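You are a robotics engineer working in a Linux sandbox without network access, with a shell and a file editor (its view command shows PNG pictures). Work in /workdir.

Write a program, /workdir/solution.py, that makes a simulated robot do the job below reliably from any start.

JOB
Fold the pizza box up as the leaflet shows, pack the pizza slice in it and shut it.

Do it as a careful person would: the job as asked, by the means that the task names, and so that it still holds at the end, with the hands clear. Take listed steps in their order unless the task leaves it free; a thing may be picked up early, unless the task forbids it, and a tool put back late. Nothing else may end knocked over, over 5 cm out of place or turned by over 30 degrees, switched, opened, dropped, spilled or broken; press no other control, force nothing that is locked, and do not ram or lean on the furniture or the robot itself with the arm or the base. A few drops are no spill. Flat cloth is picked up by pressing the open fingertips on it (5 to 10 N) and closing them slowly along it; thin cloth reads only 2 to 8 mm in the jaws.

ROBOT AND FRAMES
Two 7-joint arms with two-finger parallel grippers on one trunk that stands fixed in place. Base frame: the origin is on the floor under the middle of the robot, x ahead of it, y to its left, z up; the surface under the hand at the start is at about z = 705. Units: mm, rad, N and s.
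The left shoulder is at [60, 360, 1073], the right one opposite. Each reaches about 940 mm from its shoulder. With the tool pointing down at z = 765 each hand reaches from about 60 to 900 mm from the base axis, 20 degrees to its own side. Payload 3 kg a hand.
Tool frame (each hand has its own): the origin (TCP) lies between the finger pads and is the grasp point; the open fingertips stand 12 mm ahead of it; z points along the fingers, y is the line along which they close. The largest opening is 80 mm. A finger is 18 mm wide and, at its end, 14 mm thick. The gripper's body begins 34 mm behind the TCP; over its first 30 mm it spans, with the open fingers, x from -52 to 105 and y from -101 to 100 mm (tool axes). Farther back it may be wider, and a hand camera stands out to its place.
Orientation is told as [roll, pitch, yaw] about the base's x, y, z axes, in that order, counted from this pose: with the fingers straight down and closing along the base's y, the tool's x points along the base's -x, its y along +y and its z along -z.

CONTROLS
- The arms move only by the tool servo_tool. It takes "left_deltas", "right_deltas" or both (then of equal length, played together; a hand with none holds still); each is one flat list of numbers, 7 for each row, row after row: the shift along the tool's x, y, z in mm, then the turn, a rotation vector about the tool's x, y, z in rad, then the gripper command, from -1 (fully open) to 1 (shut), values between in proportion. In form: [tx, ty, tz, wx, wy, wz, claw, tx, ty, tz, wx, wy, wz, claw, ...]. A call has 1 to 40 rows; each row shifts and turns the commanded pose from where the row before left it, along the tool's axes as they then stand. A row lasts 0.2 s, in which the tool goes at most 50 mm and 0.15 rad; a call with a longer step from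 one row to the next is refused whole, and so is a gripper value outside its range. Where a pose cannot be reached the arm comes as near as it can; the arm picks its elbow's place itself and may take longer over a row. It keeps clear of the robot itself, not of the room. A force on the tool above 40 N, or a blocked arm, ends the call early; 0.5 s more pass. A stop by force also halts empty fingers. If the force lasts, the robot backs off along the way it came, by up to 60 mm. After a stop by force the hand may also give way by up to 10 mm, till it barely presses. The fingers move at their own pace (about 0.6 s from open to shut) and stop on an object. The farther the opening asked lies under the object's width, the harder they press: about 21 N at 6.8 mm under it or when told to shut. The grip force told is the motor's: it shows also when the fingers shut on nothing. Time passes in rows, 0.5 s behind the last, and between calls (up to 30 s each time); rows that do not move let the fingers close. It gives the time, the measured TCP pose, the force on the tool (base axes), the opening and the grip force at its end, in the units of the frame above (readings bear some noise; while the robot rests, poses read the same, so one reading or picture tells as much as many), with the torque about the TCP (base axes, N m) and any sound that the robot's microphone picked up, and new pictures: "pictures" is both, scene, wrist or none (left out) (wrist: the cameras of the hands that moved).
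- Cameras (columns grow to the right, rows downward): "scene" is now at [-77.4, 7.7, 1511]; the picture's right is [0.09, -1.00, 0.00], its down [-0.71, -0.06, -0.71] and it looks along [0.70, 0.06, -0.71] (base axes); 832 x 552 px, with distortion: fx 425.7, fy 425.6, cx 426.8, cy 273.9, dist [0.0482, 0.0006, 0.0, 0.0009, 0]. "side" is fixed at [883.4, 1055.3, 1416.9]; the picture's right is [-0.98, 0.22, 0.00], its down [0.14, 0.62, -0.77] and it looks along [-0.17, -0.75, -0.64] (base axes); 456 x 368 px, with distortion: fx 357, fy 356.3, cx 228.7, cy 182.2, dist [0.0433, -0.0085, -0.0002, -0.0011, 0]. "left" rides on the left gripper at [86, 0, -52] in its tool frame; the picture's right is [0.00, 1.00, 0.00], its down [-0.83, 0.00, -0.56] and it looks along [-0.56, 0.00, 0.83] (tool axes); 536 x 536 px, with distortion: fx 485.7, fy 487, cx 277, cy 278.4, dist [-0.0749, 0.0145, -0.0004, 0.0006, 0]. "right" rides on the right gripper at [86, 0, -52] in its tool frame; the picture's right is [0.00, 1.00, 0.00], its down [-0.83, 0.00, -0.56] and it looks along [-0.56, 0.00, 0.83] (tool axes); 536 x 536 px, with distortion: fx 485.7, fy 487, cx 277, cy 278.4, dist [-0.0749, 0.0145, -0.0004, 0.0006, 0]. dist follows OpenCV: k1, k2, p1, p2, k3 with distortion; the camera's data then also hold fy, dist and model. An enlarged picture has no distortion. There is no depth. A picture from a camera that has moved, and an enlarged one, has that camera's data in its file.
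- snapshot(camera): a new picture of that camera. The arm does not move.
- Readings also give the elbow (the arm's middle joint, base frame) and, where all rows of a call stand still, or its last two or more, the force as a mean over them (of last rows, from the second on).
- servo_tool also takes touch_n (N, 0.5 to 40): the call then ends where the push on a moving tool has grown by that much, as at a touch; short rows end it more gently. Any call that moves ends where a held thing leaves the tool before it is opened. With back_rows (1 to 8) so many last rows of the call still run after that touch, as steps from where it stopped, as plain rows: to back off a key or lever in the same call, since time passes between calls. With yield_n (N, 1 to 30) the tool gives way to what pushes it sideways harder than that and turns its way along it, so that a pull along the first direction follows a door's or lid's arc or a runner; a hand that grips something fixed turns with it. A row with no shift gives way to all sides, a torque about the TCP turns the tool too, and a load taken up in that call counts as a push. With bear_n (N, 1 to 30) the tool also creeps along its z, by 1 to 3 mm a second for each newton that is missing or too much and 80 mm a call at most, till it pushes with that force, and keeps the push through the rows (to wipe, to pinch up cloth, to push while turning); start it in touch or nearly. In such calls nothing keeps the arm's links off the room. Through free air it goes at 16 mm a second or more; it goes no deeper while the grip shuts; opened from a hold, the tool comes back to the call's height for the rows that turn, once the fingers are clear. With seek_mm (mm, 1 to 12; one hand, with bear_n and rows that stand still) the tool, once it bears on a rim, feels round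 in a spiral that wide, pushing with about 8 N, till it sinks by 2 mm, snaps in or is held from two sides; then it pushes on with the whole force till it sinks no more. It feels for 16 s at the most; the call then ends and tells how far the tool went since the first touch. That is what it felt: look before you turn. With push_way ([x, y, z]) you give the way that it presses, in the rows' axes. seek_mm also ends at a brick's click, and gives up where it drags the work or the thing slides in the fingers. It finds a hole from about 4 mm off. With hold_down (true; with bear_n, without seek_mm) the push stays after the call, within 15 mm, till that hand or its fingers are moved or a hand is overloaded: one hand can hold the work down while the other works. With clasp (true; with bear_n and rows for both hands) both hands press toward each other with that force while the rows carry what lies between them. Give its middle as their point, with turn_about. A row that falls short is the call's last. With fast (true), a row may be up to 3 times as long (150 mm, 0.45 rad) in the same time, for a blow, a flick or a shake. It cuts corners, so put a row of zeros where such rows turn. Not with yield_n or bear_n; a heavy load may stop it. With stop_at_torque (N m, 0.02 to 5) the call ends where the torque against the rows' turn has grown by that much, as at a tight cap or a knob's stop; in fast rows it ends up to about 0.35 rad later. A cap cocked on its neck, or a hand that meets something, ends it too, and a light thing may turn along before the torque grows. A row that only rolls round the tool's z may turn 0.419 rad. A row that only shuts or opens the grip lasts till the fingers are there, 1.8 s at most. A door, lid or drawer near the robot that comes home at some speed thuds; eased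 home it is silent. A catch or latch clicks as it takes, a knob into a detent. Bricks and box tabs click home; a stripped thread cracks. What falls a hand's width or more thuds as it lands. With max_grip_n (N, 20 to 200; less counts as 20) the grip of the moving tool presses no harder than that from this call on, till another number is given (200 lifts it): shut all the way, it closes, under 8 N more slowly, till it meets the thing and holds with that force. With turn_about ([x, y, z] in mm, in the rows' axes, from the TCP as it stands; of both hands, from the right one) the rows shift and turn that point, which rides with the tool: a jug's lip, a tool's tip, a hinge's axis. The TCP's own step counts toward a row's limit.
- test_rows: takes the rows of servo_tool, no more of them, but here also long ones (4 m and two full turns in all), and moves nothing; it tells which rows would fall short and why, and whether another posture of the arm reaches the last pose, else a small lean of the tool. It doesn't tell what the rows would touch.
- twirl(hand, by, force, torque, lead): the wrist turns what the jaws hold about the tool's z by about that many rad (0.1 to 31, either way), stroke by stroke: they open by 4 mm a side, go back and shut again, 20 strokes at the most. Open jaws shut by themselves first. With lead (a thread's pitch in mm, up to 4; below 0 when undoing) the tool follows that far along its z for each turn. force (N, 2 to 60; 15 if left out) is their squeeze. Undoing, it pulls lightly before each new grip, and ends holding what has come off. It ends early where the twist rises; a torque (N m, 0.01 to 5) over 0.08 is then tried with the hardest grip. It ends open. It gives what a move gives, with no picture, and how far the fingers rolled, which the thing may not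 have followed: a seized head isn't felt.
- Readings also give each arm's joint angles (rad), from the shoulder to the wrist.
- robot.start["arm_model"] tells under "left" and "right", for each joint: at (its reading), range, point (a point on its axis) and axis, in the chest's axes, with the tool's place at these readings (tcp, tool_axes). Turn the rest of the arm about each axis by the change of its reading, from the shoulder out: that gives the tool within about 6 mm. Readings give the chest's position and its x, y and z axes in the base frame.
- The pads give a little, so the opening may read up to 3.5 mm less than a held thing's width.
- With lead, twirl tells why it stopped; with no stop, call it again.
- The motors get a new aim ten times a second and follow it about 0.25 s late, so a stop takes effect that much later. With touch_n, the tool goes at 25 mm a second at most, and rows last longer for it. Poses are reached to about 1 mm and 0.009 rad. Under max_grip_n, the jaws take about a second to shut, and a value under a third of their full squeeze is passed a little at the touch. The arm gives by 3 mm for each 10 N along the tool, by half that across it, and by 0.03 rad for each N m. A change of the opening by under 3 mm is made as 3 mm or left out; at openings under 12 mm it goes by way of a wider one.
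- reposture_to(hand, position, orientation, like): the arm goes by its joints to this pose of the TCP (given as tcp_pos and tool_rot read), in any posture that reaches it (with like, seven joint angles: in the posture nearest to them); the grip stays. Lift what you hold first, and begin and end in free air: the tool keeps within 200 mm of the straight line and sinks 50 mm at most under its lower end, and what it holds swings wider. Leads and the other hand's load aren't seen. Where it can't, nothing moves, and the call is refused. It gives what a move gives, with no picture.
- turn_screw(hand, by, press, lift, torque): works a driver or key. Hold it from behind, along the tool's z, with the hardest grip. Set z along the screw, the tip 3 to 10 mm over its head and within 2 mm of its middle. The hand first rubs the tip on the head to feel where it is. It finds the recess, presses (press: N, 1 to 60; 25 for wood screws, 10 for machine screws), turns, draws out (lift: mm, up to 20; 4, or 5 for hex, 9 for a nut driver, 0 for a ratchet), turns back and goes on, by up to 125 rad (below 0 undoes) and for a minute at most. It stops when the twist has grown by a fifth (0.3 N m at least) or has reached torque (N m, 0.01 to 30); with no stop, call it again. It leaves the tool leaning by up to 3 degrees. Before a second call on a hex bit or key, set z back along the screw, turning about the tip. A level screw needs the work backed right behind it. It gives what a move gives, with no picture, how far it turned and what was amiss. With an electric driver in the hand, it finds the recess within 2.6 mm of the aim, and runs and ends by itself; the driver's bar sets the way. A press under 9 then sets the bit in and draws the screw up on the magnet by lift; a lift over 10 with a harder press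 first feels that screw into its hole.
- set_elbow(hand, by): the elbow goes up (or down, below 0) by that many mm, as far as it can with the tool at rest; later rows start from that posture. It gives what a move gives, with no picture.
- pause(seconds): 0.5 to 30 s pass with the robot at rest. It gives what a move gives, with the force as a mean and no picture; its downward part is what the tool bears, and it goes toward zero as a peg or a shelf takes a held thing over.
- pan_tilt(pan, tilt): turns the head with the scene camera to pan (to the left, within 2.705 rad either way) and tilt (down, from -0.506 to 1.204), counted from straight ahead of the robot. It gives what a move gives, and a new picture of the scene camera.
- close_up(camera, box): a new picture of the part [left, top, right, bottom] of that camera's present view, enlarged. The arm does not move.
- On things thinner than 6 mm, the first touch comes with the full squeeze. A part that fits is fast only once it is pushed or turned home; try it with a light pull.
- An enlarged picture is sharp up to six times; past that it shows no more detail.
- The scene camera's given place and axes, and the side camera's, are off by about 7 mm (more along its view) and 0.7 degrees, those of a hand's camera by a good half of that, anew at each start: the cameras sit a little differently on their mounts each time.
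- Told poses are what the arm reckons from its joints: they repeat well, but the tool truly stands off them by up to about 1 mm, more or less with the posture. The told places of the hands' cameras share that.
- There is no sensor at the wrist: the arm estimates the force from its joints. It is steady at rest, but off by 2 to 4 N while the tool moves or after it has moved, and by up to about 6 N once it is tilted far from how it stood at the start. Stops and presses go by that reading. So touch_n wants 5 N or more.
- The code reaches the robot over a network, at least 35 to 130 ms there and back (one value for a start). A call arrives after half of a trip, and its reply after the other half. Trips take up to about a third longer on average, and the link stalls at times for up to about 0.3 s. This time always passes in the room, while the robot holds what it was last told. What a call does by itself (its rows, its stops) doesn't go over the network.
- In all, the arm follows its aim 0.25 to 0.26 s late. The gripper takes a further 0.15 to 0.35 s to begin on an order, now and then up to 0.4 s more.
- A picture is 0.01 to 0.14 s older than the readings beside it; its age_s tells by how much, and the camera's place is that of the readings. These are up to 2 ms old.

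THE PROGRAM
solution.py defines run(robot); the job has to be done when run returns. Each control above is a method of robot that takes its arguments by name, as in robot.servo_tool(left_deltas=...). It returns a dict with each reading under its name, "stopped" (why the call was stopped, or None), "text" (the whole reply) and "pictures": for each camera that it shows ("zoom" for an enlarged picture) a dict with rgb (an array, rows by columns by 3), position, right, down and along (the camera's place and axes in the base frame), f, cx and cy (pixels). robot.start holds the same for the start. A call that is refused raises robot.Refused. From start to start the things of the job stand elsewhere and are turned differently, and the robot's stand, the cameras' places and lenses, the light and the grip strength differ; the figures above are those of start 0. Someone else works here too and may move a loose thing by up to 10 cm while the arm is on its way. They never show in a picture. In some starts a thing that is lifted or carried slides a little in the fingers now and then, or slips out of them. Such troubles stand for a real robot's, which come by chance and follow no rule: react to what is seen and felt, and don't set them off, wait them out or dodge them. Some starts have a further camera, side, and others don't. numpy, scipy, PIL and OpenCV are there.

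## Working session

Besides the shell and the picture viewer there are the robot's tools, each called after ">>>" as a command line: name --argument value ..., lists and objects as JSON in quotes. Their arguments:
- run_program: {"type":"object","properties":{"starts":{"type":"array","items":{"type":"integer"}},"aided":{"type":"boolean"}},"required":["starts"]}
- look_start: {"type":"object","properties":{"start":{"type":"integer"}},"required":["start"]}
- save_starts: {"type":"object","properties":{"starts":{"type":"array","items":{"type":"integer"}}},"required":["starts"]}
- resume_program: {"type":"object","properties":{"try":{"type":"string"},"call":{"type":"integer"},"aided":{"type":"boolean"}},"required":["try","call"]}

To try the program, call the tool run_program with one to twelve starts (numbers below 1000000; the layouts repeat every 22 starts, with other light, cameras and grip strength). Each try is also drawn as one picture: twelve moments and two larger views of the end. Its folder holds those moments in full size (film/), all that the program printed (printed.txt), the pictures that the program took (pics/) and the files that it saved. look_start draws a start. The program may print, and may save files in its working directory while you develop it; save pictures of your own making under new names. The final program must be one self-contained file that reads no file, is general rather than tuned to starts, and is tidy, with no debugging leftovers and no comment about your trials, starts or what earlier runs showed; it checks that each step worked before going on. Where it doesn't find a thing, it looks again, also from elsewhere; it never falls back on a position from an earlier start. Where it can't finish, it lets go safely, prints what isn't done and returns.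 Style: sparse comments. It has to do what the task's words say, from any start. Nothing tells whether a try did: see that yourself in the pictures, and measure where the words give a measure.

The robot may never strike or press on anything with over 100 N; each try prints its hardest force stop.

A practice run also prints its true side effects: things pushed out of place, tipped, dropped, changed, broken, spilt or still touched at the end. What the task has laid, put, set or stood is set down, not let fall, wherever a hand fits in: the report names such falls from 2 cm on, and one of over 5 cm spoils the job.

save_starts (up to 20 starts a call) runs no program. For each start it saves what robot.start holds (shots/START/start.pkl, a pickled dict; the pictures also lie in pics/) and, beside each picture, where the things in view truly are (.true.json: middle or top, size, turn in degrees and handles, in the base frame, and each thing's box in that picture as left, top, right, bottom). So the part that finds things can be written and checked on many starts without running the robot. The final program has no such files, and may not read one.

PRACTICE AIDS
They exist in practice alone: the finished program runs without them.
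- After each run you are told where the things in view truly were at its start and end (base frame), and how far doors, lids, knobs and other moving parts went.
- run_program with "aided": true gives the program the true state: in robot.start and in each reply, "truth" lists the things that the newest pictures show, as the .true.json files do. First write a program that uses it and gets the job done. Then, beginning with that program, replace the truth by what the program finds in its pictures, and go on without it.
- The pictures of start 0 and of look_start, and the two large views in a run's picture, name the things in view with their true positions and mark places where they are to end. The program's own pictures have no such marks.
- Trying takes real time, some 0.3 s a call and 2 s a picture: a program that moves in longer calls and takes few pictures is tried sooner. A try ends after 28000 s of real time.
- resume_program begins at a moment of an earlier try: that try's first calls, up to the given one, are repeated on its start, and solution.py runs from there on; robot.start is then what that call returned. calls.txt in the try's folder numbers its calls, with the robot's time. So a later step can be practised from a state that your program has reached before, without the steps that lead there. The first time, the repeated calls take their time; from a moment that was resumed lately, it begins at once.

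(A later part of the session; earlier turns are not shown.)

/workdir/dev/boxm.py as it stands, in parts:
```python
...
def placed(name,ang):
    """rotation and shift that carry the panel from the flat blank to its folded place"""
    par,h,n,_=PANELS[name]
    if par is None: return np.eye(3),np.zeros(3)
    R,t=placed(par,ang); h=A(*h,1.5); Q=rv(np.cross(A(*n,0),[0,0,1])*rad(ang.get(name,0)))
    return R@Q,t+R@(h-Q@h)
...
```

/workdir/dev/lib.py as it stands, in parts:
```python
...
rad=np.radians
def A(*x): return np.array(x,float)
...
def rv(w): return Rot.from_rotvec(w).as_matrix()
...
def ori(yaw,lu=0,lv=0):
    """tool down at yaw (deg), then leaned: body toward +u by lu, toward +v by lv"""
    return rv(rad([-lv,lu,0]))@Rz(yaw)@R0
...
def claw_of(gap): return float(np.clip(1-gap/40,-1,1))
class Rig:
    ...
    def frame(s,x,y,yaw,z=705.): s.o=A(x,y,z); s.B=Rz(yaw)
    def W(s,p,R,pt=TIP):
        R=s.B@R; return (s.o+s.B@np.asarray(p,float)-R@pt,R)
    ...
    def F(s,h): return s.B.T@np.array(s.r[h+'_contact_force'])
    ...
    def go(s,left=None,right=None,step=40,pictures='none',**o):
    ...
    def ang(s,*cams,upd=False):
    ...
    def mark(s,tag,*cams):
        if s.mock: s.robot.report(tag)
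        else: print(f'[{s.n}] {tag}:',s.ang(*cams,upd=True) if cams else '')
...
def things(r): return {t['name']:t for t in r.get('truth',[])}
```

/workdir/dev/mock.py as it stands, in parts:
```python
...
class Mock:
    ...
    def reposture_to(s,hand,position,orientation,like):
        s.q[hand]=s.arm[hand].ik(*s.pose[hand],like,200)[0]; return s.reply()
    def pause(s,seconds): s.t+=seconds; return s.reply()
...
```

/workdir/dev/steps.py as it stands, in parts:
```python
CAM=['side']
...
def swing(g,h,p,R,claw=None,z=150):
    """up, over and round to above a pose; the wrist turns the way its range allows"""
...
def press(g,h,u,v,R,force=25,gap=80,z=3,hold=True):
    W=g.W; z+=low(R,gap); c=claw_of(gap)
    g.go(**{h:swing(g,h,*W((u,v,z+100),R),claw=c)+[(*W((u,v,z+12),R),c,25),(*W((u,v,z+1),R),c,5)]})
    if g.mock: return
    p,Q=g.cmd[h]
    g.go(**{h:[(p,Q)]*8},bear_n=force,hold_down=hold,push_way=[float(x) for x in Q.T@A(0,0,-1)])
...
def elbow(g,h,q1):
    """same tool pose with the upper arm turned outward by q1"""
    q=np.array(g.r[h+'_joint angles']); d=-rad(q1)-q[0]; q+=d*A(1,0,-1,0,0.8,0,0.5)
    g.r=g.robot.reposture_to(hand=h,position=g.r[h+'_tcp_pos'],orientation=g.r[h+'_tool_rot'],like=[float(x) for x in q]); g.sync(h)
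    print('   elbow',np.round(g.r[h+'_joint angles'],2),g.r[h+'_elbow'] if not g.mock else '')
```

>>> resume_program --try "034_start0" --call 200 --aided true

```text
start 0: the program ran to its end; ended at 558 s after 81 calls; force stops 0; side effects: slice box lid is still touched; picture: runs/035_start0/film.png
truly, at the start (base frame, mm): pizza box middle [685.0, 222.0, 706.0], turned 1.0 degrees; pizza slice middle [682.0, -125.0, 726.0], turned -88.0 degrees; pizza box inside top [685.0, 224.0, 708.0], turned 1.0 degrees; pizza box left back ear middle [578.0, 321.0, 706.0], turned to 0.0 degrees (shut 90.0, open 0.0); pizza box left lid wing middle [588.0, 426.0, 706.0], turned to 0.0 degrees (shut 90.0, open 0.0); pizza box left side middle [579.0, 221.0, 706.0], turned to -0.0 degrees (shut 90.0, open 0.0); pizza box back wall middle [684.0, 326.0, 706.0], turned to -0.0 degrees (shut 90.0, open 0.0); pizza box lid middle [682.0, 424.0, 706.0], turned to 0.0 degrees (shut 90.0, open 0.0); pizza box left front ear middle [581.0, 120.0, 706.0], turned to -0.0 degrees (shut 90.0, open 0.0); pizza box lid flap middle [681.0, 518.0, 706.0], turned to 0.0 degrees (shut 90.0, open 0.0); pizza plate middle [687.0, -125.0, 714.0], turned -88.0 degrees; pizza box right back ear middle [790.0, 324.0, 706.0], turned to 0.0 degrees (shut 90.0, open 0.0); pizza box front wall middle [687.0, 118.0, 706.0], turned to -0.0 degrees (shut 90.0, open 0.0); pizza box right lid wing middle [776.0, 429.0, 706.0], turned to 0.0 degrees (shut 90.0, open 0.0); pizza box inner wall middle [688.0, 53.0, 706.0], turned to -0.0 degrees (shut 90.0, open 0.0); pizza box right side middle [791.0, 224.0, 706.0], turned to -0.0 degrees (shut 90.0, open 0.0)
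truly, at the end (base frame, mm): pizza box middle [578.0, 81.0, 707.0], turned 5.0 degrees; pizza slice middle [682.0, -125.0, 726.0], turned -88.0 degrees; pizza box inside top [578.0, 83.0, 708.0], turned 5.0 degrees; pizza box lid flap middle [555.0, 346.0, 731.0], turned to 103.0 degrees (shut 90.0, open 0.0); pizza box back wall middle [569.0, 185.0, 706.0], turned to -0.0 degrees (shut 90.0, open 0.0); pizza box lid middle [561.0, 283.0, 706.0], turned to 0.0 degrees (shut 90.0, open 0.0); pizza box right back ear middle [619.0, 160.0, 736.0], turned to 80.9 degrees (shut 90.0, open 0.0); pizza box left back ear middle [524.0, 152.0, 736.0], turned to 81.1 degrees (shut 90.0, open 0.0); pizza box right lid wing middle [630.0, 292.0, 729.0], turned to 94.6 degrees (shut 90.0, open 0.0); pizza box left lid wing middle [491.0, 280.0, 729.0], turned to 94.6 degrees (shut 90.0, open 0.0); pizza box right side middle [655.0, 88.0, 736.0], turned to 89.2 degrees (shut 90.0, open 0.0); pizza box left side middle [502.0, 74.0, 736.0], turned to 89.2 degrees (shut 90.0, open 0.0); pizza box inner wall middle [584.0, 14.0, 736.0], turned to 89.3 degrees (shut 90.0, open 0.0); pizza box front wall middle [585.0, 7.0, 736.0], turned to 89.5 degrees (shut 90.0, open 0.0); pizza box wall top middle [584.0, 10.0, 766.0], turned to 90.0 degrees (shut 90.0, open 0.0); pizza box right front ear middle [632.0, 15.0, 736.0], turned to 89.6 degrees (shut 90.0, open 0.0)
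truly, parts that move: pizza box left back ear turns from 90 (shut) to 0 (open) degrees: 0 at the start, 0 to 81.2 on the way, 81.1 at the end; pizza box left lid wing turns from 90 (shut) to 0 (open) degrees: 0 at the start, -0.4 to 159.1 on the way, 94.6 at the end; pizza box left side turns from 90 (shut) to 0 (open) degrees: -0 at the start, -0 to 90.3 on the way, 89.2 at the end; pizza box back wall turns from 90 (shut) to 0 (open) degrees: -0 at the start, -6.6 to 0.4 on the way, -0 at the end; pizza box lid turns from 90 (shut) to 0 (open) degrees: 0 at the start, 0 to 4.7 on the way, 0 at the end; pizza box left front ear turns from 90 (shut) to 0 (open) degrees: -0 at the start, -0 to 90.7 on the way, 89.6 at the end; pizza box lid flap turns from 90 (shut) to 0 (open) degrees: 0 at the start, 0 to 172 on the way, 103 at the end; pizza box right back ear turns from 90 (shut) to 0 (open) degrees: 0 at the start, 0 to 81 on the way, 80.9 at the end
[0] x: far=89 far_back=81 far_front=90 front=90 inner=100 near=89 near_back=81 near_front=90 top=81 @571,188,0
   seated [ -0.5 -69.5  15.2] [-10.6  -5.1  22.2] inner=90 top=89 @571,188,0
[8] seat:  @571,188,0
   elbow [-0.92  0.2   0.72  2.49 -0.28  0.52 -1.55] [179.0, 426.0, 1369.9]
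   gap 9.4
[12] shift:  @575,80,5
[17] hold:  @575,81,5
   edge 7.5 F [-10.8   3.    5.2] tip [-116.   233.4   -0.3]
[30] lift: near_wing=27 @578,81,4
   pushed [-53.2 231.7  16. ] [-0.4 -2.6  2.8] near_wing=159 @578,81,4
[37] push: near_wing=95 @578,81,4
[-0.34  0.41  0.31  2.69 -0.51  0.06 -1.04]
   edge 6.0 F [10.7  1.5 -0.4] tip [118.9 234.3   4.3]
[49] lift: far_wing=28 @578,81,5
   pushed [ 54.4 231.6  16. ] [ 1.7 -1.4  2.5] far_wing=158 @578,81,5
[56] push: far_wing=95 @578,81,5
[-0.4   0.8   0.44  1.9  -0.44  0.54 -1.18]
   edge 3.0 F [-1.  10.4  2.1] tip [  0.3 321.3   0.4]
[66] lift: flap=32 @578,81,5
   pushed [  0.2 240.    7.9] [-1.2  0.3 11.8] flap=172 @578,81,5
[75] push: flap=103 @578,81,5
[-0.71  0.63  0.52  2.35 -0.43  0.29 -1.34]
```

```bash
cd /workdir
cat >> dev/steps.py <<'E'
def sweep(g,c,n,L,R,t,out=0,d=15):
    """pose of shut fingers that hold a panel of length L, hinged at c, at the angle t"""
    e=-np.round(R.T@n); wide=abs(e[1]); E=e*(14+d/3 if wide else 9.5)+A(0,0,12-d)
    if t>108: E=e*(14 if wide else 6)+A(0,0,12); L-=d*1.05
    co,si=np.cos(rad(t)),np.sin(rad(t))
    return g.W(c+L*(n*co+Z*si)-1.5*(Z*co-n*si)+out*n,R,E)
def hold_front(g,force=18):
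    press(g,'right',0,-66,ori(90,0,-25),force,z=62)
def hoist(g,h,to=60,side='near_wing'):
    k=-1 if side=='near_wing' else 1; w=g.a[side]; Rt=placed(side,{side:90})[0].T@ori(-90,0,15)
    def P(b,dz=0):
        Q,o=placed(side,{side:w,'back':b}); R=rv([-rad(b)/3,0,0])@Q@Rt
        return g.W(Q@A(k*(72+36),218,1.5)+o+dz*Z,R,A(0,0,0))
    c=claw_of(30)
    g.go(**{h:swing(g,h,*P(0,45),claw=c,z=110)+[(*P(0),c,20),(*P(0),1)]+[P(0)]*3},max_grip_n=20)
    if not g.mock: print('   gap',g.r[h+'_finger_gap'],g.F(h).round(1))
    for b in np.linspace(0,to,7)[1:]:
        g.a['back']=b-5
        g.go(**{h:[(*P(x),1,8) for x in(b-to/12,b)]})
    if not g.mock: print('   hoisted',g.F(h).round(1),g.ang(*CAM)); g.robot.pause(seconds=5)
    g.a['back']=b=0.58*to
    if g.mock: g.a['back']=0
    g.go(**{h:[(*P(x),1,8) for x in np.linspace(to,b,5)]+[(*P(b),c)]*3+[P(b,60)]}); g.a['back']=b
def raise_back(g,h,R,to=91,wait=6):
    c,n=A(0,74.1,1.5),A(0,1,0); t0=g.a['back']+0.7*g.a.get('lid',0); P=lambda t,out=0:sweep(g,c,n,197,R,t,out)
    p=P(t0,25)
    g.go(**{h:swing(g,h,*p,claw=1,z=250)+[(*p,1,25)]})
    for t in np.linspace(t0,to,7)[1:]:
        g.a['back']=t
        g.go(**{h:[(*P(x),1,8) for x in(t-(to-t0)/12,t)]})
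    if not g.mock: print('   back',g.F(h).round(1),g.ang(*CAM))
    if wait:
        g.robot.pause(seconds=wait)
        g.go(**{h:[(*P(t),1,15) for t in np.linspace(to,54,5)]+[P(54,25)]}); g.a['back']=54
E
cat > dev/e15.py <<'E'
def run(robot):
    g=Rig(robot); CAM[:]=['side','scene']
    if g.mock:
        g.frame(578,81,5); g.a.update(near=89,far=89,near_front=90,near_back=81,far_front=90,far_back=81,front=90,top=90,inner=90,near_wing=95,far_wing=95,flap=103)
        swing(g,'left',*g.W((-50,250,150),ori(-90))); elbow(g,'left',55)
    g.mark('x',*CAM); g.dirty|={'left','right'}
    swing(g,'left',*g.W((-50,280,150),ori(-90)))
    hold_front(g); g.mark('hold',*CAM)
    hoist(g,'left'); g.mark('hoist',*CAM)
    raise_back(g,'left',ori(-90,0,10)); g.mark('back',*CAM)
    swing(g,'left',*g.W((-50,330,250),ori(-90)),z=250)
    for R,p in((ori(0,-34),A(600,-125,850)),(ori(90),A(682,-160,800))):
        swing(g,'right',p,R,claw=-1,z=p[2]-705); g.go(right=[(p,R)],pictures='wrist')
    print(things(g.r).get('pizza slice'))
E
dev/mk steps e15; python3 dev/mock.py 0; tail -3 runs/035_start0/calls.txt | tr '\n' ';'
```

```text
   elbow [-0.96  0.19  0.99  2.57 -0.34  0.5  -1.16] 
x              
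hold           
hoist          arms=20(12-8) **lbox=-5(body/flap)
back           lbox=18(block/flap)
{'name': 'pizza slice', 'centre': [682.0, -125.0, 726.0], 'size': [50.0, 103.0, 33.0], 'yaw': -88.0, 'tilt': 0, 'foot_top_z': [710.0, 743.0]}
t 63.59999999999997
279 558.0 s servo_tool;280 558.1 s snapshot;281 558.1 s snapshot;
```

```bash
cd /workdir; sed -i 's/@ori(-90,0,15)/@ori(-90,0,3)/; s/A(k\*(72+36),218,1.5)/A(k*(72+37),212,1.5)/' dev/steps.py; dev/mk steps e15; python3 dev/mock.py 0 | sed -n 4,5p
```

```text
hoist          **arms=-27(11-8) lbox=4(body/near_wing)
back           lbox=18(block/flap)
```

>>> resume_program --try "035_start0" --call 279 --aided true

```text
start 0: the program ran to its end; ended at 626 s after 44 calls; force stops 0; side effects: none; picture: runs/036_start0/film.png
truly, at the start (base frame, mm): pizza box middle [685.0, 222.0, 706.0], turned 1.0 degrees; pizza slice middle [682.0, -125.0, 726.0], turned -88.0 degrees; pizza box inside top [685.0, 224.0, 708.0], turned 1.0 degrees; pizza box left back ear middle [578.0, 321.0, 706.0], turned to 0.0 degrees (shut 90.0, open 0.0); pizza box left lid wing middle [588.0, 426.0, 706.0], turned to 0.0 degrees (shut 90.0, open 0.0); pizza box left side middle [579.0, 221.0, 706.0], turned to -0.0 degrees (shut 90.0, open 0.0); pizza box back wall middle [684.0, 326.0, 706.0], turned to -0.0 degrees (shut 90.0, open 0.0); pizza box lid middle [682.0, 424.0, 706.0], turned to 0.0 degrees (shut 90.0, open 0.0); pizza box left front ear middle [581.0, 120.0, 706.0], turned to -0.0 degrees (shut 90.0, open 0.0); pizza box lid flap middle [681.0, 518.0, 706.0], turned to 0.0 degrees (shut 90.0, open 0.0); pizza plate middle [687.0, -125.0, 714.0], turned -88.0 degrees; pizza box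 right back ear middle [790.0, 324.0, 706.0], turned to 0.0 degrees (shut 90.0, open 0.0); pizza box front wall middle [687.0, 118.0, 706.0], turned to -0.0 degrees (shut 90.0, open 0.0); pizza box right lid wing middle [776.0, 429.0, 706.0], turned to 0.0 degrees (shut 90.0, open 0.0); pizza box inner wall middle [688.0, 53.0, 706.0], turned to -0.0 degrees (shut 90.0, open 0.0); pizza box right side middle [791.0, 224.0, 706.0], turned to -0.0 degrees (shut 90.0, open 0.0)
truly, at the end (base frame, mm): pizza box middle [578.0, 81.0, 706.0], turned 5.0 degrees; pizza slice middle [682.0, -125.0, 726.0], turned -88.0 degrees; pizza box inside top [578.0, 83.0, 708.0], turned 5.0 degrees; pizza plate middle [687.0, -125.0, 714.0], turned -88.0 degrees; pizza box lid flap middle [556.0, 319.0, 806.0], turned to 103.4 degrees (shut 90.0, open 0.0); pizza box wall top middle [585.0, 11.0, 766.0], turned to 89.5 degrees (shut 90.0, open 0.0); pizza box front wall middle [585.0, 7.0, 736.0], turned to 89.5 degrees (shut 90.0, open 0.0); pizza box inner wall middle [585.0, 14.0, 736.0], turned to 89.8 degrees (shut 90.0, open 0.0); pizza box left lid wing middle [490.0, 259.0, 779.0], turned to 93.1 degrees (shut 90.0, open 0.0); pizza box lid middle [560.0, 272.0, 757.0], turned to 4.8 degrees (shut 90.0, open 0.0); pizza box right side middle [655.0, 88.0, 736.0], turned to 89.2 degrees (shut 90.0, open 0.0); pizza box right lid wing middle [631.0, 272.0, 779.0], turned to 94.5 degrees (shut 90.0, open 0.0); coffee mill drawer middle [818.0, -420.0, 737.0], slid to 0.0 (shut 0.0, open 75.0); pizza box left side middle [502.0, 74.0, 736.0], turned to 89.2 degrees (shut 90.0, open 0.0); coffee mill middle [840.0, -420.0, 788.0], turned -90.0 degrees; coffee pad middle [950.0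, -325.0, 723.0], turned 0.0 degrees
truly, parts that move: pizza box left back ear turns from 90 (shut) to 0 (open) degrees: 0 at the start, 0 to 86.9 on the way, 81.4 at the end; pizza box left lid wing turns from 90 (shut) to 0 (open) degrees: 0 at the start, -0.4 to 159.1 on the way, 93.1 at the end; pizza box left side turns from 90 (shut) to 0 (open) degrees: -0 at the start, -0 to 89.3 on the way, 89.2 at the end; pizza box back wall turns from 90 (shut) to 0 (open) degrees: -0 at the start, -1 to 53.3 on the way, 20.7 at the end; pizza box lid turns from 90 (shut) to 0 (open) degrees: 0 at the start, -0.5 to 21.3 on the way, 4.8 at the end; pizza box left front ear turns from 90 (shut) to 0 (open) degrees: -0 at the start, -0 to 90.9 on the way, 89.6 at the end; pizza box lid flap turns from 90 (shut) to 0 (open) degrees: 0 at the start, 0 to 172 on the way, 103.4 at the end; pizza box right back ear turns from 90 (shut) to 0 (open) degrees: 0 at the start, 0 to 86.9 on the way, 81.2 at the end
[0] x: far=89 far_back=81 far_wing=95 flap=103 front=90 inner=89 near=89 near_back=81 near_front=90 near_wing=95 top=90 @578,81,5
[8] hold:  @577,81,5
   gap 2.9 [ 3.  -0.6 -2. ]
   hoisted [ 1.   3.2 -0.8] back=53 far_back=87 lid=6 near_back=87 @578,81,6 tilt2
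[21] hoist: far_back=81 lid=4 near_back=81 @578,82,6
   back [-0.3  0.2 -0.5]  @578,81,5
[34] back:  @578,81,5
{'name': 'pizza slice', 'centre': [682.0, -125.0, 726.0], 'size': [50.0, 103.0, 33.0], 'yaw': -88.0, 'tilt': 0, 'foot_top_z': [710.0, 743.0]}
```

```bash
cd /workdir; ls runs/036_start0/pics | grep right | tail -4; python3 -c "
from PIL import Image; import glob
a=[Image.open(f) for f in sorted(glob.glob('runs/036_start0/pics/*_right.png'))[-2:]]
im=Image.new('RGB',(1072,536)); im.paste(a[0],(0,0)); im.paste(a[1],(536,0)); im.save('/tmp/c.png')"; tail -46 runs/036_start0/calls.txt | tr '\n' ';' | sed 's/servo_tool/sv/g; s/snapshot/sn/g'
```

```text
369_right.json
369_right.png
371_right.json
371_right.png
278 555.5 s pause;279 558.0 s sv;280 558.1 s sn;281 558.1 s sn;282 559.7 s sv;283 560.9 s sv;284 562.4 s sv;285 564.5 s sv;286 566.7 s sv;287 568.9 s sv;288 569.1 s sn;289 569.1 s sn;290 570.5 s sv;291 573.7 s sv;292 575.1 s sv;293 576.4 s sv;294 578.0 s sv;295 579.3 s sv;296 580.7 s sv;297 582.0 s sv;298 582.1 s sn;299 582.2 s sn;300 587.8 s pause;301 591.3 s sv;302 591.4 s sn;303 591.4 s sn;304 593.4 s sv;305 595.4 s sv;306 597.3 s sv;307 598.7 s sv;308 600.0 s sv;309 601.4 s sv;310 602.7 s sv;311 604.1 s sv;312 604.2 s sn;313 604.2 s sn;314 610.8 s pause;315 614.2 s sv;316 614.2 s sn;317 614.3 s sn;318 616.1 s sv;319 617.5 s sv;320 620.8 s sv;321 621.6 s sv;322 624.9 s sv;323 625.7 s sv;
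```

View /tmp/c.png

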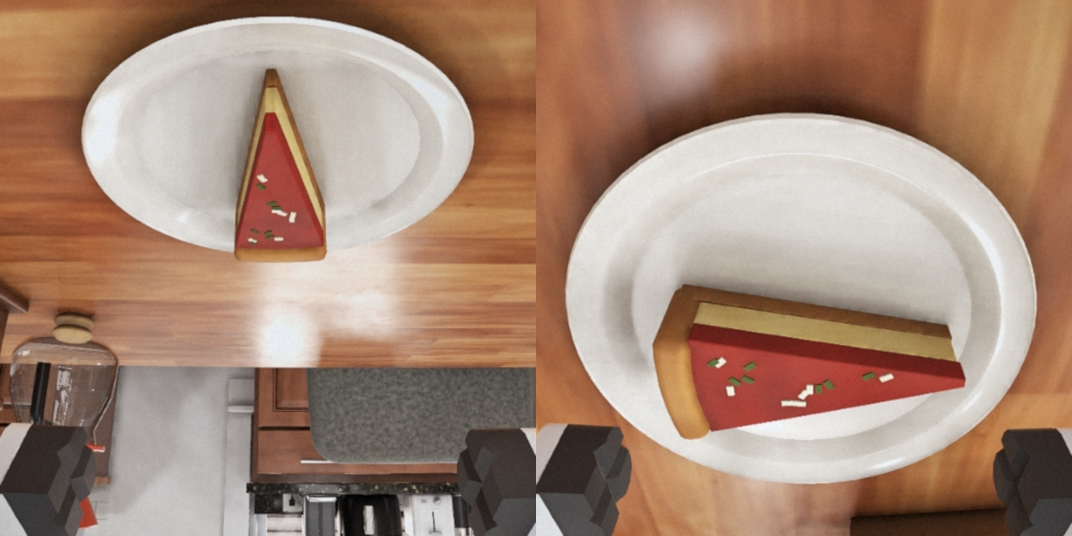

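```bash
cd /workdir; ls dev runs | head -100; cat dev/mk; cat dev/lib.py dev/boxm.py
```

```text
dev:
blank.png
boxm.py
crop.py
e1.py
e10.py
e11.py
e12.py
e13.py
e14.py
e15.py
e2.py
e3.py
e4.py
e5.py
e6.py
e7.py
e8.py
e9.py
grip.png
kin.py
leaf.png
lib.py
mk
mock.py
ortho.png
ortho_raw.png
ov0.png
ov1.png
piv.py
steps.py
summ.py
util.py

runs:
003_start0
004_start0
005_start0
006_start20
007_start20
008_start20
009_start20
010_start20
011_start20
012_start20
013_start20
014_start20
015_start20
016_start20
017_start20
018_start20
019_start20
020_start20
021_start20
022_start20
023_start20
024_start20
025_start20
026_start20
027_start20
028_start11
028_start25
028_start3
028_start33
029_start0
030_start0
031_start0
032_start0
033_start0
034_start0
035_start0
036_start0
#!/bin/bash
cd /workdir; cat dev/lib.py dev/boxm.py $(for x in "$@"; do echo dev/$x.py; done) > solution.py; python3 -m py_compile solution.py
import numpy as np
from scipy.spatial.transform import Rotation as Rot
R0=np.diag([-1.,1,-1])
np.set_printoptions(suppress=True)
HANDS=('left','right')
rad=np.radians
def A(*x): return np.array(x,float)
def unit(v): v=np.asarray(v,float); return v/np.linalg.norm(v)
def rpy(r): return Rot.from_euler('xyz',r).as_matrix()@R0
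def rv(w): return Rot.from_rotvec(w).as_matrix()
def Rz(d): return rv([0,0,rad(d)])
def ori(yaw,lu=0,lv=0):
    """tool down at yaw (deg), then leaned: body toward +u by lu, toward +v by lv"""
    return rv(rad([-lv,lu,0]))@Rz(yaw)@R0
TIP=A(0,0,12)
def claw_of(gap): return float(np.clip(1-gap/40,-1,1))
class Rig:
    def __init__(s,robot):
        s.robot=robot; s.r=robot.start; s.cmd={}; s.claw={}; s.dirty=set()
        s.log=open('log.txt','w')
        s.o=np.zeros(3); s.B=np.eye(3); s.a={}; s.mock=hasattr(robot,'worst') and isinstance(robot.worst,dict); s.n=0
        if s.mock: robot.g=s
        for h in HANDS:
            s.sync(h); g=s.r[h+'_finger_gap']; s.claw[h]=1. if g<3 else claw_of(g)
    def sync(s,h): s.cmd[h]=(np.array(s.r[h+'_tcp_pos'],float),rpy(s.r[h+'_tool_rot']))
    def frame(s,x,y,yaw,z=705.): s.o=A(x,y,z); s.B=Rz(yaw)
    def W(s,p,R,pt=TIP):
        R=s.B@R; return (s.o+s.B@np.asarray(p,float)-R@pt,R)
    def tip(s,h,pt=TIP): return s.B.T@(np.array(s.r[h+'_tcp_pos'])+rpy(s.r[h+'_tool_rot'])@pt-s.o)
    def F(s,h): return s.B.T@np.array(s.r[h+'_contact_force'])
    def dense(s,h,way,step,turn=0.13):
        p,R=s.cmd[h]; c=s.claw[h]; out=[]
        for w in way:
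            q,Q=w[:2]; c=w[2] if len(w)>2 and w[2] is not None else c; st=w[3] if len(w)>3 else step
            a=Rot.from_matrix(R.T@Q).as_rotvec()
            n=int(max(1,np.ceil(np.linalg.norm(q-p)/st-1e-6),np.ceil(np.linalg.norm(a)/turn)))
            out+=[(p+(q-p)*i/n,R@rv(a*i/n),c) for i in range(1,n+1)]
            p,R=q,Q
        return out
    def go(s,left=None,right=None,step=40,pictures='none',**o):
        P={h:s.dense(h,w,step) for h,w in (('left',left),('right',right)) if w}
        n=max(map(len,P.values()))
        for h in P: P[h]+=[P[h][-1]]*(n-len(P[h]))
        for k in range(0,n,40):
            a={}
            for h in P:
                p,R=s.cmd[h]; rows=[]
                for q,Q,c in P[h][k:k+40]:
                    rows+=[*(R.T@(q-p)),*Rot.from_matrix(R.T@Q).as_rotvec(),c]; p,R=q,Q
                a[h+'_deltas']=[float(x) for x in rows]; s.cmd[h]=(p,R); s.claw[h]=c
            s.n+=1; s.r=s.robot.servo_tool(**a,pictures=pictures if k+40>=n else 'none',**o)
            s.log.write(s.r['text']+'\n\n'); s.log.flush()
            ex=[l for l in s.r['text'].split('\n') if not any(l.startswith(x) for x in('t:','left_','right_','chest','head','left joints','right joints','stops so'))]
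            if ex and ex[0] and 'as much as was asked' not in ex[0]: print('  !',s.r['t'],' | '.join(ex)[:260])
            if s.r['stopped'] or 'bear_n' in o or 'out of reach' in s.r['text']:
                for h in P: s.sync(h); s.dirty.add(h)
            if s.r['stopped'] or 'out of reach' in s.r['text']: break
        return s.r
    def ang(s,*cams,upd=False):
        if s.mock: return ''
        T={}
        for c in cams or ('scene',):
            s.n+=1; T.update(things(s.robot.snapshot(camera=c)))
        s.T=T; a={TRUE[n[10:]]:t['now'] for n,t in T.items() if n[10:] in TRUE and 'now' in t}; s.true=a
        b=T.get('pizza box')
        if upd:
            s.a.update(a)
            P=[(A(*PANELS[TRUE[n[10:]]][1]),A(*t['pivot'][:2])) for n,t in T.items() if n[10:] in TRUE and (TRUE[n[10:]] in('near','far','front','back') or (TRUE[n[10:]] in('lid','flap') and abs(s.a.get('back',0))+abs(s.a.get('lid',0))<8))]
            if b: P.append((A(0,0),A(*b['centre'][:2])))
            if len(P)>1:
                X,Y=np.array([p[0] for p in P]),np.array([p[1] for p in P]); x,y=X-X.mean(0),Y-Y.mean(0)
                w=np.arctan2((x[:,0]*y[:,1]-x[:,1]*y[:,0]).sum(),(x*y).sum()); o=Y.mean(0)-Rz(np.degrees(w))[:2,:2]@X.mean(0)
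                s.frame(o[0],o[1],np.degrees(w))
        old=getattr(s,'said',{}); new={n:v for n,v in a.items() if abs(v-old.get(n,0))>1.5}; s.said={**old,**new}
        return ' '.join(f"{n}={v:.0f}" for n,v in sorted(new.items()))+(f" @{b['centre'][0]:.0f},{b['centre'][1]:.0f},{b['yaw']:.0f}"+(f" tilt{b['tilt']}" if b['tilt'] else '') if b else '')
    def mark(s,tag,*cams):
        if s.mock: s.robot.report(tag)
        else: print(f'[{s.n}] {tag}:',s.ang(*cams,upd=True) if cams else '')
    def show(s,h,tag=''): print(tag,h[0],'tip',s.tip(h).round(1),'F',s.F(h).round(1))
def things(r): return {t['name']:t for t in r.get('truth',[])}
def mirror(P): return [(-u,v) for u,v in P[::-1]]
def sym(P): return P+mirror(P)
_SIDE=[(76.5,-70.7),(135.8,-70.7),(135.8,70.7),(76.5,70.7)]
_EAR=[(79,70.7),(134,70.7),(134,111),(124.5,130.3),(79,130.3)]
_WING=[(72,139),(80,141),(89,147),(99,158),(110,175),(120,194),(120,245),(72,264)]
# name: parent, point on crease, way from crease to free edge, outline
PANELS={'base':(None,None,None,sym([(76.5,-74.1),(76.5,74.1)])),
 'front':('base',(0,-74.1),(0,-1),sym([(76.5,-133),(76.5,-74.1)])),
 'top':('front',(0,-133),(0,-1),sym([(72,-140),(72,-133)])),
 'inner':('top',(0,-140),(0,-1),sym([(22.5,-197.5),(24.5,-200),(54,-200),(56,-197.5),(69,-197.5),(72,-140)])),
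 'back':('base',(0,74.1),(0,1),sym([(76.5,74.1),(76.5,133)])),
 'lid':('back',(0,133),(0,1),sym([(72,133),(72,271)])),
 'flap':('lid',(0,271),(0,1),sym([(67,271),(56,320.5)]))}
for n,k in(('near',-1),('far',1)):
    f=lambda P,j=1:[(k*u,j*v) for u,v in P]
    PANELS[n]=('base',(k*76.5,0),(k,0),f(_SIDE))
    PANELS[n+'_front']=(n,(k*106,-70.7),(0,-1),f(_EAR,-1))
    PANELS[n+'_back']=(n,(k*106,70.7),(0,1),f(_EAR))
    PANELS[n+'_wing']=('lid',(k*72,202),(k,0),f(_WING))
def placed(name,ang):
    """rotation and shift that carry the panel from the flat blank to its folded place"""
    par,h,n,_=PANELS[name]
    if par is None: return np.eye(3),np.zeros(3)
    R,t=placed(par,ang); h=A(*h,1.5); Q=rv(np.cross(A(*n,0),[0,0,1])*rad(ang.get(name,0)))
    return R@Q,t+R@(h-Q@h)
TRUE={'left side':'near','right side':'far','left front ear':'near_front','left back ear':'near_back','right front ear':'far_front','right back ear':'far_back','front wall':'front','wall top':'top','inner wall':'inner','back wall':'back','lid':'lid','lid flap':'flap','left lid wing':'near_wing','right lid wing':'far_wing'}
```

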